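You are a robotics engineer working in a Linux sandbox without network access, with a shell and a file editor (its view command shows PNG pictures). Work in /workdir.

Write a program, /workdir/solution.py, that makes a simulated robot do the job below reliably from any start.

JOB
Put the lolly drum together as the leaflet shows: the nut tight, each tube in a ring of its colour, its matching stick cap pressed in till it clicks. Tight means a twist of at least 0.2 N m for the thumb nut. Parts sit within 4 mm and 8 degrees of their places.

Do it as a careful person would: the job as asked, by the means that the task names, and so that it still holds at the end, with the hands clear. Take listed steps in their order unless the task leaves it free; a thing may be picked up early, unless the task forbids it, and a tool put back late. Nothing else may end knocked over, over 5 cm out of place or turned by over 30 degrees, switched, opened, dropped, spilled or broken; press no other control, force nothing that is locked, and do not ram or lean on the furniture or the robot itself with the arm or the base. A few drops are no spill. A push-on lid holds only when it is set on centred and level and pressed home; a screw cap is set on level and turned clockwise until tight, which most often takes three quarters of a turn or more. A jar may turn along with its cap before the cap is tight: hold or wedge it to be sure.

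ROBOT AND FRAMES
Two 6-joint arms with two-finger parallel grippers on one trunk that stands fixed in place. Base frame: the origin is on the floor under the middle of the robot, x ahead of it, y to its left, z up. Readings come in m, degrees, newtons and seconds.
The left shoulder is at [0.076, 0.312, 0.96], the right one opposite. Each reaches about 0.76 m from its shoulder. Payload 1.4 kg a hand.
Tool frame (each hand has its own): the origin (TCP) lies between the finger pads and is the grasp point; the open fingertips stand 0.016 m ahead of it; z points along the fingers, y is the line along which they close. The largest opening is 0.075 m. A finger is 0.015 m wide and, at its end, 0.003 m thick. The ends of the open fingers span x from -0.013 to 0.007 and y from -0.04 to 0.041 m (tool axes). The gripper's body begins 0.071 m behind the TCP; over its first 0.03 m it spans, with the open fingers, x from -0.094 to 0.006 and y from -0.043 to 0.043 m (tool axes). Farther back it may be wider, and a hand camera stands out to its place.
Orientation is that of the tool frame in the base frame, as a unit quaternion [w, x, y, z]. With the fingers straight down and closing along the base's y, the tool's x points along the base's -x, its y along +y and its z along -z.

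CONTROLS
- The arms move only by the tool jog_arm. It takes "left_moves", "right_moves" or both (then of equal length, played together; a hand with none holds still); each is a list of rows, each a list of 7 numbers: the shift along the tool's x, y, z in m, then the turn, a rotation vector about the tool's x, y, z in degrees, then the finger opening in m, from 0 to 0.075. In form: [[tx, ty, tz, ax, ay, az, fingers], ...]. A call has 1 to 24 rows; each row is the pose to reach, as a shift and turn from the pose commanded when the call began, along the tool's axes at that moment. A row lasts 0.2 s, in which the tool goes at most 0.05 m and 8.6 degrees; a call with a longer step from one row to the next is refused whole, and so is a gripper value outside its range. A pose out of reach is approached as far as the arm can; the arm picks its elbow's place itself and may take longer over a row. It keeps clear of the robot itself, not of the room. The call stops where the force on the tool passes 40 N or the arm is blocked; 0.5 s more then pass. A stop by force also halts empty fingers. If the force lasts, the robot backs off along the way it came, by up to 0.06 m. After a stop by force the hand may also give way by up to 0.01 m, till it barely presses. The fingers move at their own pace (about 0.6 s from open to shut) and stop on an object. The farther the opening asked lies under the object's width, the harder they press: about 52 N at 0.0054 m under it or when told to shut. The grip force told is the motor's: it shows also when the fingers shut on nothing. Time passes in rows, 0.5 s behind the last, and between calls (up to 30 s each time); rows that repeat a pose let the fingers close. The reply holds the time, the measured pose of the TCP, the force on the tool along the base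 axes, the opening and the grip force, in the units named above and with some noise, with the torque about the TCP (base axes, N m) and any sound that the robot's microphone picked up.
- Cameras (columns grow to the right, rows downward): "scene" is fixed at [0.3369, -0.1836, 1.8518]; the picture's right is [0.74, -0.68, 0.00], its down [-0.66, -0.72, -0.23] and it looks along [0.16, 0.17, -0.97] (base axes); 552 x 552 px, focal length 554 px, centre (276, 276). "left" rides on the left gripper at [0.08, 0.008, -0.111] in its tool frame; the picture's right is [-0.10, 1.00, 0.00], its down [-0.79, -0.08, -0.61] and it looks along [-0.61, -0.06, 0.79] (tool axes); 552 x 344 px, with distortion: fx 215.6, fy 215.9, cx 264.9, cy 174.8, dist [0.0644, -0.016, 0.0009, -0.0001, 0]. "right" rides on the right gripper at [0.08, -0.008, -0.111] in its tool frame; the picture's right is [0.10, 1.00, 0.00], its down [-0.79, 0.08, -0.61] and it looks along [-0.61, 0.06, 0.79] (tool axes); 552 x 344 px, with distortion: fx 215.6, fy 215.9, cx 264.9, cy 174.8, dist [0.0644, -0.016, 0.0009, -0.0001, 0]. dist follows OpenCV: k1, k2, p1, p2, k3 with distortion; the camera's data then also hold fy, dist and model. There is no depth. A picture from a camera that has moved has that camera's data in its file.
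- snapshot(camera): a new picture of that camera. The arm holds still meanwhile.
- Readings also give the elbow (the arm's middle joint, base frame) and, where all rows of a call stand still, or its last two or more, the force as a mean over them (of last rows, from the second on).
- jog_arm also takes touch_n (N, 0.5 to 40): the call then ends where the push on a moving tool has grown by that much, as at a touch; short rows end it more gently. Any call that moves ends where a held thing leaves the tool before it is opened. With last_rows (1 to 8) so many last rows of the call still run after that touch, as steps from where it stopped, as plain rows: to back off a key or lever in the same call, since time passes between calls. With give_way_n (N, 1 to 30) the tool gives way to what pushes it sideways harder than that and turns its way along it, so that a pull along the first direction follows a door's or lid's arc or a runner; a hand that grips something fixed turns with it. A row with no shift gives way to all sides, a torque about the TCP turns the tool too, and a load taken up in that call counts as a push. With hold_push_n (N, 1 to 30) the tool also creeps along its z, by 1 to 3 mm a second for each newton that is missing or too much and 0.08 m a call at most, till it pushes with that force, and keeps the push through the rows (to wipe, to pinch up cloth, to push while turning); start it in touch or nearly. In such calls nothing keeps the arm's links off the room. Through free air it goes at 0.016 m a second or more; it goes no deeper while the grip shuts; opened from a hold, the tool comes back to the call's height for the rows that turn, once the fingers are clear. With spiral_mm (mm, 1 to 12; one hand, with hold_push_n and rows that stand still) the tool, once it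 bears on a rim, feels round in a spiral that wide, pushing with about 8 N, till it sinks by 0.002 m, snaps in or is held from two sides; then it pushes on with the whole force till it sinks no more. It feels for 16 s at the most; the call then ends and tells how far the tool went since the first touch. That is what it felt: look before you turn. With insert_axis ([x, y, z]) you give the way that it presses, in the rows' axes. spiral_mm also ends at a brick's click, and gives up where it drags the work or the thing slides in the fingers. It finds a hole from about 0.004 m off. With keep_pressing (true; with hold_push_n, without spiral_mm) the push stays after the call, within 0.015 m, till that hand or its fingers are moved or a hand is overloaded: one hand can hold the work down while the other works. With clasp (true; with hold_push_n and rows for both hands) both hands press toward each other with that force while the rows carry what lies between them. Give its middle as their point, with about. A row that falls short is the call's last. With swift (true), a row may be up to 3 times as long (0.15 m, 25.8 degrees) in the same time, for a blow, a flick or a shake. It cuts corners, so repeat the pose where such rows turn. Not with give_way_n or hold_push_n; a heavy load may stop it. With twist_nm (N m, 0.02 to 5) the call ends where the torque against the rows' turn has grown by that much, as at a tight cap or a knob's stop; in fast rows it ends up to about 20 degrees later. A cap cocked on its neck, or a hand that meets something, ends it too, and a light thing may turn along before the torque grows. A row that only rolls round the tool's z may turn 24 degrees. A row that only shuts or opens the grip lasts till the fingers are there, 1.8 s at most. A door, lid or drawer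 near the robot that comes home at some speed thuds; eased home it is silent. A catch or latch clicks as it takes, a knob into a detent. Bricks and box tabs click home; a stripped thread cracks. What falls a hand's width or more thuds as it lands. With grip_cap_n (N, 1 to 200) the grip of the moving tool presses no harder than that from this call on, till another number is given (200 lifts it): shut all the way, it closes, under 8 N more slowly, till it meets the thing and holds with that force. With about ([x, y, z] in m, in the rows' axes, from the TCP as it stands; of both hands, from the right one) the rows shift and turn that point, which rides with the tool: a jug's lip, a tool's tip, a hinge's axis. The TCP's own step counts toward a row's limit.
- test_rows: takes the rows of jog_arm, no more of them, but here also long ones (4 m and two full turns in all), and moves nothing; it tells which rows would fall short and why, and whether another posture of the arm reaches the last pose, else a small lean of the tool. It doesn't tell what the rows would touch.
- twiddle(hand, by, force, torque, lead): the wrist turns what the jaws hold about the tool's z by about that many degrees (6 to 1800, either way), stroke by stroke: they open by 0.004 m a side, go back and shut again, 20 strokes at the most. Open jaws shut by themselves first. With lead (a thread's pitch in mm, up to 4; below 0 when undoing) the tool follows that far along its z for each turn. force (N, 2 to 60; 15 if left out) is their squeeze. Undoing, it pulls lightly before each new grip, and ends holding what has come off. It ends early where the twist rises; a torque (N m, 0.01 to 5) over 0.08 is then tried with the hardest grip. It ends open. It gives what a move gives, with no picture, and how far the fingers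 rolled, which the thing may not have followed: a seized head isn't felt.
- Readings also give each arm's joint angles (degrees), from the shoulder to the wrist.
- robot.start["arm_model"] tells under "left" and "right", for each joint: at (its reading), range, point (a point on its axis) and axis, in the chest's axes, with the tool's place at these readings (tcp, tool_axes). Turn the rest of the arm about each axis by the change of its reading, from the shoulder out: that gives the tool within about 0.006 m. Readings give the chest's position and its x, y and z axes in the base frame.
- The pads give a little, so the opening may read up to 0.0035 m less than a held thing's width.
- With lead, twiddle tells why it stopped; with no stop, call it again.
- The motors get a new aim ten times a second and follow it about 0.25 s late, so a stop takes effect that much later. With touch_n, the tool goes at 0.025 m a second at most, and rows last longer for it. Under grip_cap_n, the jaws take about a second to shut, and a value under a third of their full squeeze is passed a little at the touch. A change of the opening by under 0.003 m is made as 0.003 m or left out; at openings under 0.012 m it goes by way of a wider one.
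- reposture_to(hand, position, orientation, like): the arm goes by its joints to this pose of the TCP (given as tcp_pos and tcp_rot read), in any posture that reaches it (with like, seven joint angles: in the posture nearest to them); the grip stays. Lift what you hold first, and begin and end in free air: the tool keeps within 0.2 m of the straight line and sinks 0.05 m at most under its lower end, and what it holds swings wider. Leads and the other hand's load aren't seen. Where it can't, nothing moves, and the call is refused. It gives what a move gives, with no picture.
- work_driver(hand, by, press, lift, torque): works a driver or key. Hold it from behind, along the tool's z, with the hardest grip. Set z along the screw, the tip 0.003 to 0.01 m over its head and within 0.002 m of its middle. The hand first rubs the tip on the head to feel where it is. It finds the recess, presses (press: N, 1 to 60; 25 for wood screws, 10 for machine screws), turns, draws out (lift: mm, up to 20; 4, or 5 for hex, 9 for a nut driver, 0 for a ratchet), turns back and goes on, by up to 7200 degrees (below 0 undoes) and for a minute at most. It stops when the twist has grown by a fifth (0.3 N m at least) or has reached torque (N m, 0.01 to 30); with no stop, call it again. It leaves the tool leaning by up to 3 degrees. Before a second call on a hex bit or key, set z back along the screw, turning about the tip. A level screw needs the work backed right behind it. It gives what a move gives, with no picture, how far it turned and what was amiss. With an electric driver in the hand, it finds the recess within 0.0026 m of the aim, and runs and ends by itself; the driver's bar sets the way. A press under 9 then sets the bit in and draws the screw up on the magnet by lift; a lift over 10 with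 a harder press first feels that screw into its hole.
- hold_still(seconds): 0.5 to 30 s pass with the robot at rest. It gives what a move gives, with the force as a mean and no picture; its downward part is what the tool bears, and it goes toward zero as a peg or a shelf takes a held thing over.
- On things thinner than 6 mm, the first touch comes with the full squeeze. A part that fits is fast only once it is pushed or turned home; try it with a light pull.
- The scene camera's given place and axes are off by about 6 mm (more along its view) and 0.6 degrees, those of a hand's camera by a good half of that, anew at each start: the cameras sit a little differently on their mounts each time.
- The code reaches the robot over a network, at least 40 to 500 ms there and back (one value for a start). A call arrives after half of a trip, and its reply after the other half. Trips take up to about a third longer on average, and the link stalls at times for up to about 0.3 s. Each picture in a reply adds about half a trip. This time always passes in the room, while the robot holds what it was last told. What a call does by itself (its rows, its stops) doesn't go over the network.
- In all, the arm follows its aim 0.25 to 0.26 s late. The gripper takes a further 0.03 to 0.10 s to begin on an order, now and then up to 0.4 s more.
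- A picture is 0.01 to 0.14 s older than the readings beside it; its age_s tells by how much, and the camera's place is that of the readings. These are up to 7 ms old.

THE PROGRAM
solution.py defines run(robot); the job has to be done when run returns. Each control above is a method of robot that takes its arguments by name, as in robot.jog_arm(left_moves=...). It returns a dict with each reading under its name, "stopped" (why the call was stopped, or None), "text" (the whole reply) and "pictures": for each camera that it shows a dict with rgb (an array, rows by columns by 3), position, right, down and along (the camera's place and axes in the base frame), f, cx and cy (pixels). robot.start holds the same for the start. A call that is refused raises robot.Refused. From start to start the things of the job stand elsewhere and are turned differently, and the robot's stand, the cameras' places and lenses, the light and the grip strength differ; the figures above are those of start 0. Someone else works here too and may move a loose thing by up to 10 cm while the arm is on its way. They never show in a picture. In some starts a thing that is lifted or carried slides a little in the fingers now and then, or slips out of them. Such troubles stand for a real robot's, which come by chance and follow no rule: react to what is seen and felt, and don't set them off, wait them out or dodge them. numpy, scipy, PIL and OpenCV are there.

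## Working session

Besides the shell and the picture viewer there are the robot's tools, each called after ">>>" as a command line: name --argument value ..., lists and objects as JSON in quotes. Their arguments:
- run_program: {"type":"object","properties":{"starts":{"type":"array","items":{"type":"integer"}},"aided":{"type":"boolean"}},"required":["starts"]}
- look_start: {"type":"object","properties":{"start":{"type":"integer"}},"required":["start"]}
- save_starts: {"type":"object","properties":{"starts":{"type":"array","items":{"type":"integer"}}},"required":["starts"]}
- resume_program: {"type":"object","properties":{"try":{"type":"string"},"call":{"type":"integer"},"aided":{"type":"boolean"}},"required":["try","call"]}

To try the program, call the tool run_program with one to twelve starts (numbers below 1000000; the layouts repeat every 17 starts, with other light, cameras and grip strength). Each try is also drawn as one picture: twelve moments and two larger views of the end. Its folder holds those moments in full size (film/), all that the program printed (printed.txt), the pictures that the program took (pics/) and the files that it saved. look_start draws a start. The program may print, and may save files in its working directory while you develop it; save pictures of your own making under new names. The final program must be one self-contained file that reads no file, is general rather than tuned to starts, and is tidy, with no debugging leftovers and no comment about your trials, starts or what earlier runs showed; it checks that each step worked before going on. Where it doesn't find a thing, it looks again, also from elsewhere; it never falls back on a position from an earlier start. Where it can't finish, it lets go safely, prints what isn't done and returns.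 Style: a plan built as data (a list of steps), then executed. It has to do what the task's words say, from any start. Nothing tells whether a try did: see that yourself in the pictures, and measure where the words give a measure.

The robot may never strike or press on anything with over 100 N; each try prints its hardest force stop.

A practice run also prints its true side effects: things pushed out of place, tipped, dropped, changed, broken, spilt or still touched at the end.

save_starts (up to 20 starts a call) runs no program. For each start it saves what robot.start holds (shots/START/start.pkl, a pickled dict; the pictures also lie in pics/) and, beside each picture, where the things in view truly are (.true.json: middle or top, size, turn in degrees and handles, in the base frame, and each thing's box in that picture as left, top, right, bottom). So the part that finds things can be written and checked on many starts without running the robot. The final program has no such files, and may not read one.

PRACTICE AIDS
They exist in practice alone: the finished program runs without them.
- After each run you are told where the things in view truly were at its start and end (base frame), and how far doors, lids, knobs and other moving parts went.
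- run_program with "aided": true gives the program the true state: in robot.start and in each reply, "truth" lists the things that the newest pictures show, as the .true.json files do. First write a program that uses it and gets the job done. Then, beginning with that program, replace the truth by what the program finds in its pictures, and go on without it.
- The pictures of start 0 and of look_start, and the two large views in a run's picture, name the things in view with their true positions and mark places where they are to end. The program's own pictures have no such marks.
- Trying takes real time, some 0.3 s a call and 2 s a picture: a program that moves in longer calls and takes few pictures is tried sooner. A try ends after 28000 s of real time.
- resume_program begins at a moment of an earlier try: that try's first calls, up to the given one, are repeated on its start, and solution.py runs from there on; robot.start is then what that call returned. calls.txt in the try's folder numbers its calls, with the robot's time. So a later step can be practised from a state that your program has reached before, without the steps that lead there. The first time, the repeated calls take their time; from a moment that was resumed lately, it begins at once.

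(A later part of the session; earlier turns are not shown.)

>>> run_program --starts '[54,55,56,57,58,59,60,61,62,63,64,65]' --aided true

```text
start 54: the program ran to its end; ended at 814 s after 528 calls; force stops 0; side effects: none; picture: runs/026_start54/film.png
truly, at the start (base frame, m): lolly drum middle [0.6, 0.047, 0.787], turned -79.0 degrees; drum plate middle [0.654, 0.309, 0.734], turned -96.0 degrees; red lolly tube middle [0.623, -0.158, 0.774], turned -122.0 degrees; green lolly tube middle [0.569, -0.124, 0.774], turned -122.0 degrees; orange lolly tube middle [0.589, -0.212, 0.774], turned -122.0 degrees; red lolly tube middle [0.501, -0.233, 0.774], turned -122.0 degrees; green lolly tube middle [0.556, -0.266, 0.774], turned -122.0 degrees; orange lolly tube middle [0.535, -0.178, 0.774], turned -122.0 degrees; thumb nut middle [0.418, -0.076, 0.728], turned -104.0 degrees; red stick cap middle [0.433, 0.232, 0.771], turned -93.0 degrees; green stick cap middle [0.489, 0.229, 0.771], turned -93.0 degrees; orange stick cap middle [0.44, 0.34, 0.771], turned -93.0 degrees; red stick cap middle [0.492, 0.283, 0.771], turned -93.0 degrees; green stick cap middle [0.436, 0.286, 0.771], turned -93.0 degrees; orange stick cap middle [0.496, 0.336, 0.771], turned -93.0 degrees; stick holder middle [0.464, 0.284, 0.747], turned -93.0 degrees
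truly, at the end (base frame, m): lolly drum middle [0.479, 0.013, 0.787], turned -70.0 degrees; drum plate middle [0.479, 0.013, 0.826], turned -70.0 degrees; red lolly tube middle [0.502, -0.049, 0.792], turned -108.0 degrees; green lolly tube middle [0.414, 0.025, 0.792], turned -103.0 degrees; orange lolly tube middle [0.436, -0.037, 0.792], turned -96.0 degrees; red lolly tube middle [0.456, 0.076, 0.792], turned -85.0 degrees; green lolly tube middle [0.544, 0.002, 0.792], turned -94.0 degrees; orange lolly tube middle [0.522, 0.064, 0.792], turned -104.0 degrees; thumb nut middle [0.479, 0.013, 0.848], turned -117.0 degrees; red stick cap middle [0.502, -0.049, 0.828], turned -121.0 degrees; green stick cap middle [0.414, 0.025, 0.828], turned -122.0 degrees; orange stick cap middle [0.522, 0.064, 0.828], turned -129.0 degrees; red stick cap middle [0.456, 0.076, 0.828], turned -168.0 degrees; green stick cap middle [0.544, 0.002, 0.828], turned -121.0 degrees; orange stick cap middle [0.436, -0.037, 0.828], turned 168.0 degrees; stick holder middle [0.464, 0.284, 0.747], turned -93.0 degrees
layout 3
The lolly drum is put together.

start 55: the program ran to its end; ended at 949 s after 609 calls; force stops 0; side effects: none; picture: runs/026_start55/film.png
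truly, at the start (base frame, m): lolly drum middle [0.596, 0.031, 0.787], turned -92.0 degrees; drum plate middle [0.666, 0.283, 0.734], turned -92.0 degrees; red lolly tube middle [0.522, -0.158, 0.774], turned -96.0 degrees; green lolly tube middle [0.458, -0.151, 0.774], turned -96.0 degrees; orange lolly tube middle [0.515, -0.221, 0.774], turned -96.0 degrees; red lolly tube middle [0.444, -0.278, 0.774], turned -96.0 degrees; green lolly tube middle [0.508, -0.285, 0.774], turned -96.0 degrees; orange lolly tube middle [0.451, -0.215, 0.774], turned -96.0 degrees; thumb nut middle [0.425, 0.033, 0.728], turned -69.0 degrees; red stick cap middle [0.451, 0.213, 0.771], turned -88.0 degrees; green stick cap middle [0.507, 0.215, 0.771], turned -88.0 degrees; orange stick cap middle [0.448, 0.321, 0.771], turned -88.0 degrees; red stick cap middle [0.506, 0.269, 0.771], turned -88.0 degrees; green stick cap middle [0.45, 0.267, 0.771], turned -88.0 degrees; orange stick cap middle [0.504, 0.323, 0.771], turned -88.0 degrees; stick holder middle [0.478, 0.268, 0.747], turned -88.0 degrees
truly, at the end (base frame, m): lolly drum middle [0.477, -0.008, 0.787], turned -94.0 degrees; drum plate middle [0.478, -0.008, 0.826], turned -93.0 degrees; red lolly tube middle [0.475, -0.073, 0.792], turned -97.0 degrees; green lolly tube middle [0.533, -0.045, 0.792], turned -102.0 degrees; orange lolly tube middle [0.42, -0.039, 0.792], turned -70.0 degrees; red lolly tube middle [0.481, 0.057, 0.792], turned -55.0 degrees; green lolly tube middle [0.421, 0.028, 0.792], turned -76.0 degrees; orange lolly tube middle [0.537, 0.022, 0.792], turned -97.0 degrees; thumb nut middle [0.477, -0.008, 0.848], turned -87.0 degrees; red stick cap middle [0.475, -0.073, 0.828], turned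 -116.0 degrees; green stick cap middle [0.421, 0.028, 0.828], turned -113.0 degrees; orange stick cap middle [0.537, 0.022, 0.828], turned -122.0 degrees; red stick cap middle [0.481, 0.057, 0.828], turned -75.0 degrees; green stick cap middle [0.533, -0.045, 0.828], turned -126.0 degrees; orange stick cap middle [0.42, -0.039, 0.828], turned -104.0 degrees; stick holder middle [0.478, 0.268, 0.747], turned -88.0 degrees
layout 4
Trying to put the plate on the post: a thing does not show where it was expected.
The lolly drum is put together.

start 56: the program crashed; ended at 6 s after 3 calls; force stops 0; side effects: none; picture: runs/026_start56/film.png
truly, at the start (base frame, m): lolly drum middle [0.568, 0.042, 0.787], turned -89.0 degrees; drum plate middle [0.658, 0.266, 0.734], turned -88.0 degrees; red lolly tube middle [0.512, -0.151, 0.774], turned -73.0 degrees; green lolly tube middle [0.451, -0.17, 0.774], turned -73.0 degrees; orange lolly tube middle [0.531, -0.213, 0.774], turned -73.0 degrees; red lolly tube middle [0.489, -0.293, 0.774], turned -73.0 degrees; green lolly tube middle [0.55, -0.274, 0.774], turned -73.0 degrees; orange lolly tube middle [0.47, -0.231, 0.774], turned -73.0 degrees; thumb nut middle [0.432, 0.05, 0.728], turned -114.0 degrees; red stick cap middle [0.433, 0.2, 0.771], turned -103.0 degrees; green stick cap middle [0.488, 0.187, 0.771], turned -103.0 degrees; orange stick cap middle [0.458, 0.305, 0.771], turned -103.0 degrees; red stick cap middle [0.5, 0.24, 0.771], turned -103.0 degrees; green stick cap middle [0.446, 0.253, 0.771], turned -103.0 degrees; orange stick cap middle [0.513, 0.292, 0.771], turned -103.0 degrees; stick holder middle [0.473, 0.246, 0.747], turned -103.0 degrees
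truly, at the end (base frame, m): lolly drum middle [0.568, 0.042, 0.787], turned -89.0 degrees; drum plate middle [0.658, 0.266, 0.734], turned -88.0 degrees; red lolly tube middle [0.512, -0.151, 0.774], turned -73.0 degrees; green lolly tube middle [0.451, -0.17, 0.774], turned -73.0 degrees; orange lolly tube middle [0.531, -0.213, 0.774], turned -73.0 degrees; red lolly tube middle [0.489, -0.293, 0.774], turned -73.0 degrees; green lolly tube middle [0.55, -0.274, 0.774], turned -73.0 degrees; orange lolly tube middle [0.47, -0.231, 0.774], turned -73.0 degrees; thumb nut middle [0.432, 0.05, 0.728], turned -114.0 degrees; red stick cap middle [0.433, 0.2, 0.771], turned -103.0 degrees; green stick cap middle [0.488, 0.187, 0.771], turned -103.0 degrees; orange stick cap middle [0.458, 0.305, 0.771], turned -103.0 degrees; red stick cap middle [0.5, 0.24, 0.771], turned -103.0 degrees; green stick cap middle [0.446, 0.253, 0.771], turned -103.0 degrees; orange stick cap middle [0.513, 0.292, 0.771], turned -103.0 degrees; stick holder middle [0.473, 0.246, 0.747], turned -103.0 degrees
layout 5
Traceback (most recent call last):
  File "solution.py", line 1595, in run
    save_state(job, str(number))  #DEV
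    ~~~~~~~~~~^^^^^^^^^^^^^^^^^^
  File "solution.py", line 792, in save_state
    _pk.dump((pack(job.__dict__), list(_N)), open('state_%s.pkl' % tag, 'wb'))
    ~~~~~~~~^^^^^^^^^^^^^^^^^^^^^^^^^^^^^^^^^^^^^^^^^^^^^^^^^^^^^^^^^^^^^^^^^^
AttributeError: Can't get local object 'dev_start.<locals>.weak'

start 57: the program crashed; ended at 5 s after 3 calls; force stops 0; side effects: none; picture: runs/026_start57/film.png
truly, at the start (base frame, m): lolly drum middle [0.608, 0.041, 0.787], turned -97.0 degrees; drum plate middle [0.668, 0.284, 0.734], turned -93.0 degrees; red lolly tube middle [0.543, -0.159, 0.774], turned -107.0 degrees; green lolly tube middle [0.482, -0.141, 0.774], turned -107.0 degrees; orange lolly tube middle [0.524, -0.221, 0.774], turned -107.0 degrees; red lolly tube middle [0.444, -0.263, 0.774], turned -107.0 degrees; green lolly tube middle [0.505, -0.282, 0.774], turned -107.0 degrees; orange lolly tube middle [0.463, -0.202, 0.774], turned -107.0 degrees; thumb nut middle [0.464, -0.062, 0.728], turned -100.0 degrees; red stick cap middle [0.448, 0.222, 0.771], turned -92.0 degrees; green stick cap middle [0.504, 0.22, 0.771], turned -92.0 degrees; orange stick cap middle [0.452, 0.33, 0.771], turned -92.0 degrees; red stick cap middle [0.506, 0.274, 0.771], turned -92.0 degrees; green stick cap middle [0.45, 0.276, 0.771], turned -92.0 degrees; orange stick cap middle [0.508, 0.328, 0.771], turned -92.0 degrees; tube holder middle [0.494, -0.211, 0.74], turned -107.0 degrees
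truly, at the end (base frame, m): lolly drum middle [0.608, 0.041, 0.787], turned -97.0 degrees; drum plate middle [0.668, 0.284, 0.734], turned -93.0 degrees; red lolly tube middle [0.543, -0.159, 0.774], turned -107.0 degrees; green lolly tube middle [0.482, -0.141, 0.774], turned -107.0 degrees; orange lolly tube middle [0.524, -0.221, 0.774], turned -107.0 degrees; red lolly tube middle [0.444, -0.263, 0.774], turned -107.0 degrees; green lolly tube middle [0.505, -0.282, 0.774], turned -107.0 degrees; orange lolly tube middle [0.463, -0.202, 0.774], turned -107.0 degrees; thumb nut middle [0.464, -0.062, 0.728], turned -100.0 degrees; red stick cap middle [0.448, 0.222, 0.771], turned -92.0 degrees; green stick cap middle [0.504, 0.22, 0.771], turned -92.0 degrees; orange stick cap middle [0.452, 0.33, 0.771], turned -92.0 degrees; red stick cap middle [0.506, 0.274, 0.771], turned -92.0 degrees; green stick cap middle [0.45, 0.276, 0.771], turned -92.0 degrees; orange stick cap middle [0.508, 0.328, 0.771], turned -92.0 degrees; stick holder middle [0.478, 0.275, 0.747], turned -92.0 degrees
layout 6
Traceback (most recent call last):
  File "solution.py", line 1595, in run
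    save_state(job, str(number))  #DEV
    ~~~~~~~~~~^^^^^^^^^^^^^^^^^^
  File "solution.py", line 792, in save_state
    _pk.dump((pack(job.__dict__), list(_N)), open('state_%s.pkl' % tag, 'wb'))
    ~~~~~~~~^^^^^^^^^^^^^^^^^^^^^^^^^^^^^^^^^^^^^^^^^^^^^^^^^^^^^^^^^^^^^^^^^^
AttributeError: Can't get local object 'dev_start.<locals>.weak'

start 58: the program crashed; ended at 6 s after 3 calls; force stops 0; side effects: none; picture: runs/026_start58/film.png
truly, at the start (base frame, m): lolly drum middle [0.589, 0.055, 0.787], turned -84.0 degrees; drum plate middle [0.664, 0.293, 0.734], turned -89.0 degrees; red lolly tube middle [0.531, -0.14, 0.774], turned -71.0 degrees; green lolly tube middle [0.471, -0.16, 0.774], turned -71.0 degrees; orange lolly tube middle [0.552, -0.2, 0.774], turned -71.0 degrees; red lolly tube middle [0.512, -0.281, 0.774], turned -71.0 degrees; green lolly tube middle [0.572, -0.261, 0.774], turned -71.0 degrees; orange lolly tube middle [0.491, -0.221, 0.774], turned -71.0 degrees; thumb nut middle [0.424, 0.028, 0.728], turned -70.0 degrees; red stick cap middle [0.441, 0.219, 0.771], turned -100.0 degrees; green stick cap middle [0.496, 0.21, 0.771], turned -100.0 degrees; orange stick cap middle [0.46, 0.326, 0.771], turned -100.0 degrees; red stick cap middle [0.506, 0.263, 0.771], turned -100.0 degrees; green stick cap middle [0.45, 0.273, 0.771], turned -100.0 degrees; orange stick cap middle [0.515, 0.316, 0.771], turned -100.0 degrees; stick holder middle [0.478, 0.268, 0.747], turned -100.0 degrees
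truly, at the end (base frame, m): lolly drum middle [0.589, 0.055, 0.787], turned -84.0 degrees; drum plate middle [0.664, 0.293, 0.734], turned -89.0 degrees; red lolly tube middle [0.531, -0.14, 0.774], turned -71.0 degrees; green lolly tube middle [0.471, -0.16, 0.774], turned -71.0 degrees; orange lolly tube middle [0.552, -0.2, 0.774], turned -71.0 degrees; red lolly tube middle [0.512, -0.281, 0.774], turned -71.0 degrees; green lolly tube middle [0.572, -0.261, 0.774], turned -71.0 degrees; orange lolly tube middle [0.491, -0.221, 0.774], turned -71.0 degrees; thumb nut middle [0.424, 0.028, 0.728], turned -70.0 degrees; red stick cap middle [0.441, 0.219, 0.771], turned -100.0 degrees; green stick cap middle [0.496, 0.21, 0.771], turned -100.0 degrees; orange stick cap middle [0.46, 0.326, 0.771], turned -100.0 degrees; red stick cap middle [0.506, 0.263, 0.771], turned -100.0 degrees; green stick cap middle [0.45, 0.273, 0.771], turned -100.0 degrees; orange stick cap middle [0.515, 0.316, 0.771], turned -100.0 degrees; stick holder middle [0.478, 0.268, 0.747], turned -100.0 degrees
layout 7
Traceback (most recent call last):
  File "solution.py", line 1595, in run
    save_state(job, str(number))  #DEV
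    ~~~~~~~~~~^^^^^^^^^^^^^^^^^^
  File "solution.py", line 792, in save_state
    _pk.dump((pack(job.__dict__), list(_N)), open('state_%s.pkl' % tag, 'wb'))
    ~~~~~~~~^^^^^^^^^^^^^^^^^^^^^^^^^^^^^^^^^^^^^^^^^^^^^^^^^^^^^^^^^^^^^^^^^^
AttributeError: Can't get local object 'dev_start.<locals>.never'

start 59: the program crashed; ended at 5 s after 3 calls; force stops 0; side effects: none; picture: runs/026_start59/film.png
truly, at the start (base frame, m): lolly drum middle [0.593, 0.045, 0.787], turned -102.0 degrees; drum plate middle [0.661, 0.301, 0.734], turned -91.0 degrees; red lolly tube middle [0.504, -0.136, 0.774], turned -69.0 degrees; green lolly tube middle [0.444, -0.159, 0.774], turned -69.0 degrees; orange lolly tube middle [0.527, -0.196, 0.774], turned -69.0 degrees; red lolly tube middle [0.49, -0.279, 0.774], turned -69.0 degrees; green lolly tube middle [0.55, -0.256, 0.774], turned -69.0 degrees; orange lolly tube middle [0.467, -0.219, 0.774], turned -69.0 degrees; thumb nut middle [0.431, 0.062, 0.728], turned -74.0 degrees; red stick cap middle [0.443, 0.209, 0.771], turned -95.0 degrees; green stick cap middle [0.499, 0.204, 0.771], turned -95.0 degrees; orange stick cap middle [0.452, 0.317, 0.771], turned -95.0 degrees; red stick cap middle [0.503, 0.258, 0.771], turned -95.0 degrees; green stick cap middle [0.447, 0.263, 0.771], turned -95.0 degrees; orange stick cap middle [0.508, 0.312, 0.771], turned -95.0 degrees; stick holder middle [0.475, 0.261, 0.747], turned -95.0 degrees
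truly, at the end (base frame, m): lolly drum middle [0.593, 0.045, 0.787], turned -102.0 degrees; drum plate middle [0.661, 0.301, 0.734], turned -91.0 degrees; red lolly tube middle [0.504, -0.136, 0.774], turned -69.0 degrees; green lolly tube middle [0.444, -0.159, 0.774], turned -69.0 degrees; orange lolly tube middle [0.527, -0.196, 0.774], turned -69.0 degrees; red lolly tube middle [0.49, -0.279, 0.774], turned -69.0 degrees; green lolly tube middle [0.55, -0.256, 0.774], turned -69.0 degrees; orange lolly tube middle [0.467, -0.219, 0.774], turned -69.0 degrees; thumb nut middle [0.431, 0.062, 0.728], turned -74.0 degrees; red stick cap middle [0.443, 0.209, 0.771], turned -95.0 degrees; green stick cap middle [0.499, 0.204, 0.771], turned -95.0 degrees; orange stick cap middle [0.452, 0.317, 0.771], turned -95.0 degrees; red stick cap middle [0.503, 0.258, 0.771], turned -95.0 degrees; green stick cap middle [0.447, 0.263, 0.771], turned -95.0 degrees; orange stick cap middle [0.508, 0.312, 0.771], turned -95.0 degrees; stick holder middle [0.475, 0.261, 0.747], turned -95.0 degrees
layout 8
Traceback (most recent call last):
  File "solution.py", line 1595, in run
    save_state(job, str(number))  #DEV
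    ~~~~~~~~~~^^^^^^^^^^^^^^^^^^
  File "solution.py", line 792, in save_state
    _pk.dump((pack(job.__dict__), list(_N)), open('state_%s.pkl' % tag, 'wb'))
    ~~~~~~~~^^^^^^^^^^^^^^^^^^^^^^^^^^^^^^^^^^^^^^^^^^^^^^^^^^^^^^^^^^^^^^^^^^
AttributeError: Can't get local object 'dev_start.<locals>.never'

start 60: the program crashed; ended at 6 s after 3 calls; force stops 0; side effects: none; picture: runs/026_start60/film.png
truly, at the start (base frame, m): lolly drum middle [0.592, 0.045, 0.787], turned -86.0 degrees; drum plate middle [0.653, 0.272, 0.734], turned -91.0 degrees; red lolly tube middle [0.58, -0.181, 0.774], turned -106.0 degrees; green lolly tube middle [0.519, -0.164, 0.774], turned -106.0 degrees; orange lolly tube middle [0.563, -0.243, 0.774], turned -106.0 degrees; red lolly tube middle [0.484, -0.287, 0.774], turned -106.0 degrees; green lolly tube middle [0.546, -0.304, 0.774], turned -106.0 degrees; orange lolly tube middle [0.501, -0.225, 0.774], turned -106.0 degrees; thumb nut middle [0.45, 0.122, 0.728], turned -110.0 degrees; red stick cap middle [0.432, 0.222, 0.771], turned -95.0 degrees; green stick cap middle [0.487, 0.218, 0.771], turned -95.0 degrees; orange stick cap middle [0.44, 0.33, 0.771], turned -95.0 degrees; red stick cap middle [0.492, 0.272, 0.771], turned -95.0 degrees; green stick cap middle [0.436, 0.276, 0.771], turned -95.0 degrees; orange stick cap middle [0.496, 0.326, 0.771], turned -95.0 degrees; stick holder middle [0.464, 0.274, 0.747], turned -95.0 degrees
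truly, at the end (base frame, m): lolly drum middle [0.592, 0.045, 0.787], turned -86.0 degrees; drum plate middle [0.653, 0.272, 0.734], turned -91.0 degrees; red lolly tube middle [0.58, -0.181, 0.774], turned -106.0 degrees; green lolly tube middle [0.519, -0.164, 0.774], turned -106.0 degrees; orange lolly tube middle [0.563, -0.243, 0.774], turned -106.0 degrees; red lolly tube middle [0.484, -0.287, 0.774], turned -106.0 degrees; green lolly tube middle [0.546, -0.304, 0.774], turned -106.0 degrees; orange lolly tube middle [0.501, -0.225, 0.774], turned -106.0 degrees; thumb nut middle [0.45, 0.122, 0.728], turned -110.0 degrees; red stick cap middle [0.432, 0.222, 0.771], turned -95.0 degrees; green stick cap middle [0.487, 0.218, 0.771], turned -95.0 degrees; orange stick cap middle [0.44, 0.33, 0.771], turned -95.0 degrees; red stick cap middle [0.492, 0.272, 0.771], turned -95.0 degrees; green stick cap middle [0.436, 0.276, 0.771], turned -95.0 degrees; orange stick cap middle [0.496, 0.326, 0.771], turned -95.0 degrees; stick holder middle [0.464, 0.274, 0.747], turned -95.0 degrees
layout 9
Traceback (most recent call last):
  File "solution.py", line 1595, in run
    save_state(job, str(number))  #DEV
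    ~~~~~~~~~~^^^^^^^^^^^^^^^^^^
  File "solution.py", line 792, in save_state
    _pk.dump((pack(job.__dict__), list(_N)), open('state_%s.pkl' % tag, 'wb'))
    ~~~~~~~~^^^^^^^^^^^^^^^^^^^^^^^^^^^^^^^^^^^^^^^^^^^^^^^^^^^^^^^^^^^^^^^^^^
AttributeError: Can't get local object 'dev_start.<locals>.lift2'

start 61: the program crashed; ended at 6 s after 3 calls; force stops 0; side effects: none; picture: runs/026_start61/film.png
truly, at the start (base frame, m): lolly drum middle [0.57, 0.054, 0.787], turned -92.0 degrees; drum plate middle [0.654, 0.295, 0.734], turned -83.0 degrees; red lolly tube middle [0.589, -0.159, 0.774], turned -87.0 degrees; green lolly tube middle [0.525, -0.163, 0.774], turned -87.0 degrees; orange lolly tube middle [0.592, -0.223, 0.774], turned -87.0 degrees; red lolly tube middle [0.532, -0.29, 0.774], turned -87.0 degrees; green lolly tube middle [0.596, -0.287, 0.774], turned -87.0 degrees; orange lolly tube middle [0.528, -0.227, 0.774], turned -87.0 degrees; thumb nut middle [0.435, -0.006, 0.728], turned -63.0 degrees; red stick cap middle [0.441, 0.21, 0.771], turned -94.0 degrees; green stick cap middle [0.497, 0.207, 0.771], turned -94.0 degrees; orange stick cap middle [0.448, 0.318, 0.771], turned -94.0 degrees; red stick cap middle [0.501, 0.261, 0.771], turned -94.0 degrees; green stick cap middle [0.445, 0.264, 0.771], turned -94.0 degrees; orange stick cap middle [0.504, 0.315, 0.771], turned -94.0 degrees; stick holder middle [0.473, 0.263, 0.747], turned -94.0 degrees
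truly, at the end (base frame, m): lolly drum middle [0.57, 0.054, 0.787], turned -92.0 degrees; drum plate middle [0.654, 0.295, 0.734], turned -83.0 degrees; red lolly tube middle [0.589, -0.159, 0.774], turned -87.0 degrees; green lolly tube middle [0.525, -0.163, 0.774], turned -87.0 degrees; orange lolly tube middle [0.592, -0.223, 0.774], turned -87.0 degrees; red lolly tube middle [0.532, -0.29, 0.774], turned -87.0 degrees; green lolly tube middle [0.596, -0.287, 0.774], turned -87.0 degrees; orange lolly tube middle [0.528, -0.227, 0.774], turned -87.0 degrees; thumb nut middle [0.435, -0.006, 0.728], turned -63.0 degrees; red stick cap middle [0.441, 0.21, 0.771], turned -94.0 degrees; green stick cap middle [0.497, 0.207, 0.771], turned -94.0 degrees; orange stick cap middle [0.448, 0.318, 0.771], turned -94.0 degrees; red stick cap middle [0.501, 0.261, 0.771], turned -94.0 degrees; green stick cap middle [0.445, 0.264, 0.771], turned -94.0 degrees; orange stick cap middle [0.504, 0.315, 0.771], turned -94.0 degrees; stick holder middle [0.473, 0.263, 0.747], turned -94.0 degrees
layout 10
Traceback (most recent call last):
  File "solution.py", line 1595, in run
    save_state(job, str(number))  #DEV
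    ~~~~~~~~~~^^^^^^^^^^^^^^^^^^
  File "solution.py", line 792, in save_state
    _pk.dump((pack(job.__dict__), list(_N)), open('state_%s.pkl' % tag, 'wb'))
    ~~~~~~~~^^^^^^^^^^^^^^^^^^^^^^^^^^^^^^^^^^^^^^^^^^^^^^^^^^^^^^^^^^^^^^^^^^
AttributeError: Can't get local object 'dev_start.<locals>.lift2'

start 62: the program ran to its end; ended at 957 s after 607 calls; force stops 0; side effects: none; picture: runs/026_start62/film.png
truly, at the start (base frame, m): lolly drum middle [0.599, 0.051, 0.787], turned -85.0 degrees; drum plate middle [0.671, 0.319, 0.734], turned -98.0 degrees; red lolly tube middle [0.559, -0.161, 0.774], turned -76.0 degrees; green lolly tube middle [0.497, -0.177, 0.774], turned -76.0 degrees; orange lolly tube middle [0.575, -0.223, 0.774], turned -76.0 degrees; red lolly tube middle [0.529, -0.301, 0.774], turned -76.0 degrees; green lolly tube middle [0.591, -0.285, 0.774], turned -76.0 degrees; orange lolly tube middle [0.513, -0.239, 0.774], turned -76.0 degrees; thumb nut middle [0.434, 0.046, 0.728], turned -113.0 degrees; red stick cap middle [0.42, 0.21, 0.771], turned -91.0 degrees; green stick cap middle [0.476, 0.209, 0.771], turned -91.0 degrees; orange stick cap middle [0.423, 0.318, 0.771], turned -91.0 degrees; red stick cap middle [0.477, 0.263, 0.771], turned -91.0 degrees; green stick cap middle [0.421, 0.264, 0.771], turned -91.0 degrees; orange stick cap middle [0.479, 0.317, 0.771], turned -91.0 degrees; stick holder middle [0.449, 0.264, 0.747], turned -91.0 degrees
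truly, at the end (base frame, m): lolly drum middle [0.48, -0.003, 0.787], turned -84.0 degrees; drum plate middle [0.479, -0.003, 0.826], turned -84.0 degrees; red lolly tube middle [0.486, -0.069, 0.792], turned -94.0 degrees; green lolly tube middle [0.541, -0.03, 0.792], turned -68.0 degrees; orange lolly tube middle [0.426, -0.042, 0.792], turned -50.0 degrees; red lolly tube middle [0.472, 0.063, 0.792], turned -27.0 degrees; green lolly tube middle [0.42, 0.023, 0.792], turned -28.0 degrees; orange lolly tube middle [0.533, 0.035, 0.792], turned -82.0 degrees; thumb nut middle [0.48, -0.003, 0.848], turned -132.0 degrees; red stick cap middle [0.486, -0.069, 0.828], turned -116.0 degrees; green stick cap middle [0.488, 0.211, 0.808], turned -92.0 degrees; orange stick cap middle [0.533, 0.035, 0.828], turned -124.0 degrees; red stick cap middle [0.472, 0.063, 0.828], turned -109.0 degrees; green stick cap middle [0.541, -0.03, 0.828], turned -118.0 degrees; orange stick cap middle [0.426, -0.042, 0.828], turned -120.0 degrees; stick holder middle [0.449, 0.265, 0.747], turned -92.0 degrees
layout 11
Trying to put tube 1 in a ring of its colour: a part has slipped out of the right hand.
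Trying to press stick cap 2 into a tube of its colour: a part has slipped out of the left hand.
Trying to press stick cap 6 into a tube of its colour: a part has slipped out of the left hand.
Trying to press stick cap 6 into a tube of its colour: a thing does not show where it was expected.
Trying to press stick cap 6 into a tube of its colour: a thing does not show where it was expected.
Trying to press stick cap 6 into a tube of its colour: a thing does not show where it was expected.
Trying to press stick cap 6 into a tube of its colour: a thing does not show where it was expected.
Not done: press stick cap 6 into a tube of its colour.

start 63: the program ran to its end; ended at 1169 s after 729 calls; force stops 0; side effects: none; picture: runs/026_start63/film.png
truly, at the start (base frame, m): lolly drum middle [0.61, 0.057, 0.787], turned -84.0 degrees; drum plate middle [0.66, 0.314, 0.734], turned -102.0 degrees; red lolly tube middle [0.511, -0.136, 0.774], turned -66.0 degrees; green lolly tube middle [0.452, -0.162, 0.774], turned -66.0 degrees; orange lolly tube middle [0.537, -0.194, 0.774], turned -66.0 degrees; red lolly tube middle [0.504, -0.278, 0.774], turned -66.0 degrees; green lolly tube middle [0.563, -0.252, 0.774], turned -66.0 degrees; orange lolly tube middle [0.478, -0.22, 0.774], turned -66.0 degrees; thumb nut middle [0.469, 0.002, 0.728], turned -93.0 degrees; red stick cap middle [0.446, 0.222, 0.771], turned -83.0 degrees; green stick cap middle [0.502, 0.229, 0.771], turned -83.0 degrees; orange stick cap middle [0.433, 0.329, 0.771], turned -83.0 degrees; red stick cap middle [0.495, 0.282, 0.771], turned -83.0 degrees; green stick cap middle [0.439, 0.275, 0.771], turned -83.0 degrees; orange stick cap middle [0.488, 0.336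, 0.771], turned -83.0 degrees; stick holder middle [0.467, 0.279, 0.747], turned -83.0 degrees
truly, at the end (base frame, m): lolly drum middle [0.461, 0.051, 0.787], turned -84.0 degrees; drum plate middle [0.46, 0.05, 0.826], turned -84.0 degrees; red lolly tube middle [0.468, -0.015, 0.792], turned -44.0 degrees; green lolly tube middle [0.52, 0.023, 0.792], turned -85.0 degrees; orange lolly tube middle [0.407, 0.012, 0.792], turned -33.0 degrees; red lolly tube middle [0.454, 0.116, 0.792], turned -31.0 degrees; green lolly tube middle [0.4, 0.078, 0.792], turned -17.0 degrees; orange lolly tube middle [0.514, 0.088, 0.792], turned -11.0 degrees; thumb nut middle [0.461, 0.051, 0.848], turned -175.0 degrees; red stick cap middle [0.468, -0.015, 0.828], turned -108.0 degrees; green stick cap middle [0.4, 0.078, 0.828], turned -106.0 degrees; orange stick cap middle [0.514, 0.088, 0.828], turned -111.0 degrees; red stick cap middle [0.454, 0.116, 0.828], turned -92.0 degrees; green stick cap middle [0.52, 0.023, 0.828], turned -54.0 degrees; orange stick cap middle [0.407, 0.012, 0.828], turned -119.0 degrees; stick holder middle [0.468, 0.279, 0.747], turned -83.0 degrees
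layout 12
Trying to put tube 2 in a ring of its colour: a part has slipped out of the right hand.
Trying to put tube 3 in a ring of its colour: a part has slipped out of the right hand.
Trying to put tube 4 in a ring of its colour: a part has slipped out of the right hand.
Trying to put tube 6 in a ring of its colour: a part has slipped out of the right hand.
The lolly drum is put together.

start 64: the program crashed; ended at 8 s after 3 calls; force stops 0; side effects: none; picture: runs/026_start64/film.png
truly, at the start (base frame, m): lolly drum middle [0.594, 0.057, 0.787], turned -90.0 degrees; drum plate middle [0.669, 0.297, 0.734], turned -95.0 degrees; red lolly tube middle [0.527, -0.165, 0.774], turned -104.0 degrees; green lolly tube middle [0.465, -0.149, 0.774], turned -104.0 degrees; orange lolly tube middle [0.511, -0.227, 0.774], turned -104.0 degrees; red lolly tube middle [0.433, -0.273, 0.774], turned -104.0 degrees; green lolly tube middle [0.495, -0.289, 0.774], turned -104.0 degrees; orange lolly tube middle [0.449, -0.211, 0.774], turned -104.0 degrees; thumb nut middle [0.443, -0.041, 0.728], turned -95.0 degrees; red stick cap middle [0.448, 0.249, 0.771], turned -94.0 degrees; green stick cap middle [0.504, 0.245, 0.771], turned -94.0 degrees; orange stick cap middle [0.456, 0.357, 0.771], turned -94.0 degrees; red stick cap middle [0.508, 0.299, 0.771], turned -94.0 degrees; green stick cap middle [0.452, 0.303, 0.771], turned -94.0 degrees; orange stick cap middle [0.512, 0.353, 0.771], turned -94.0 degrees; tube holder middle [0.48, -0.219, 0.74], turned -104.0 degrees
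truly, at the end (base frame, m): lolly drum middle [0.594, 0.057, 0.787], turned -90.0 degrees; drum plate middle [0.669, 0.297, 0.734], turned -95.0 degrees; red lolly tube middle [0.527, -0.165, 0.774], turned -104.0 degrees; green lolly tube middle [0.465, -0.149, 0.774], turned -104.0 degrees; orange lolly tube middle [0.511, -0.227, 0.774], turned -104.0 degrees; red lolly tube middle [0.433, -0.273, 0.774], turned -104.0 degrees; green lolly tube middle [0.495, -0.289, 0.774], turned -104.0 degrees; orange lolly tube middle [0.449, -0.211, 0.774], turned -104.0 degrees; thumb nut middle [0.443, -0.041, 0.728], turned -95.0 degrees; red stick cap middle [0.448, 0.249, 0.771], turned -94.0 degrees; green stick cap middle [0.504, 0.245, 0.771], turned -94.0 degrees; orange stick cap middle [0.456, 0.357, 0.771], turned -94.0 degrees; red stick cap middle [0.508, 0.299, 0.771], turned -94.0 degrees; green stick cap middle [0.452, 0.303, 0.771], turned -94.0 degrees; orange stick cap middle [0.512, 0.353, 0.771], turned -94.0 degrees; stick holder middle [0.48, 0.301, 0.747], turned -94.0 degrees
layout 13
Traceback (most recent call last):
  File "solution.py", line 1595, in run
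    save_state(job, str(number))  #DEV
    ~~~~~~~~~~^^^^^^^^^^^^^^^^^^
  File "solution.py", line 792, in save_state
    _pk.dump((pack(job.__dict__), list(_N)), open('state_%s.pkl' % tag, 'wb'))
    ~~~~~~~~^^^^^^^^^^^^^^^^^^^^^^^^^^^^^^^^^^^^^^^^^^^^^^^^^^^^^^^^^^^^^^^^^^
AttributeError: Can't get local object 'dev_start.<locals>.line_up2'

start 65: the program crashed; ended at 5 s after 3 calls; force stops 0; side effects: none; picture: runs/026_start65/film.png
truly, at the start (base frame, m): lolly drum middle [0.602, 0.047, 0.787], turned -79.0 degrees; drum plate middle [0.656, 0.281, 0.734], turned -92.0 degrees; red lolly tube middle [0.535, -0.121, 0.774], turned -94.0 degrees; green lolly tube middle [0.471, -0.117, 0.774], turned -94.0 degrees; orange lolly tube middle [0.531, -0.185, 0.774], turned -94.0 degrees; red lolly tube middle [0.463, -0.245, 0.774], turned -94.0 degrees; green lolly tube middle [0.527, -0.249, 0.774], turned -94.0 degrees; orange lolly tube middle [0.467, -0.181, 0.774], turned -94.0 degrees; thumb nut middle [0.429, -0.029, 0.728], turned -85.0 degrees; red stick cap middle [0.441, 0.247, 0.771], turned -99.0 degrees; green stick cap middle [0.496, 0.239, 0.771], turned -99.0 degrees; orange stick cap middle [0.457, 0.354, 0.771], turned -99.0 degrees; red stick cap middle [0.504, 0.292, 0.771], turned -99.0 degrees; green stick cap middle [0.449, 0.301, 0.771], turned -99.0 degrees; orange stick cap middle [0.512, 0.346, 0.771], turned -99.0 degrees; stick holder middle [0.476, 0.297, 0.747], turned -99.0 degrees
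truly, at the end (base frame, m): lolly drum middle [0.602, 0.047, 0.787], turned -79.0 degrees; drum plate middle [0.656, 0.281, 0.734], turned -92.0 degrees; red lolly tube middle [0.535, -0.121, 0.774], turned -94.0 degrees; green lolly tube middle [0.471, -0.117, 0.774], turned -94.0 degrees; orange lolly tube middle [0.531, -0.185, 0.774], turned -94.0 degrees; red lolly tube middle [0.463, -0.245, 0.774], turned -94.0 degrees; green lolly tube middle [0.527, -0.249, 0.774], turned -94.0 degrees; orange lolly tube middle [0.467, -0.181, 0.774], turned -94.0 degrees; thumb nut middle [0.429, -0.029, 0.728], turned -85.0 degrees; red stick cap middle [0.441, 0.247, 0.771], turned -99.0 degrees; green stick cap middle [0.496, 0.239, 0.771], turned -99.0 degrees; orange stick cap middle [0.457, 0.354, 0.771], turned -99.0 degrees; red stick cap middle [0.504, 0.292, 0.771], turned -99.0 degrees; green stick cap middle [0.449, 0.301, 0.771], turned -99.0 degrees; orange stick cap middle [0.512, 0.346, 0.771], turned -99.0 degrees; stick holder middle [0.476, 0.297, 0.747], turned -99.0 degrees
layout 14
Traceback (most recent call last):
  File "solution.py", line 1595, in run
    save_state(job, str(number))  #DEV
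    ~~~~~~~~~~^^^^^^^^^^^^^^^^^^
  File "solution.py", line 792, in save_state
    _pk.dump((pack(job.__dict__), list(_N)), open('state_%s.pkl' % tag, 'wb'))
    ~~~~~~~~^^^^^^^^^^^^^^^^^^^^^^^^^^^^^^^^^^^^^^^^^^^^^^^^^^^^^^^^^^^^^^^^^^
AttributeError: Can't get local object 'dev_start.<locals>.line_up2'
```

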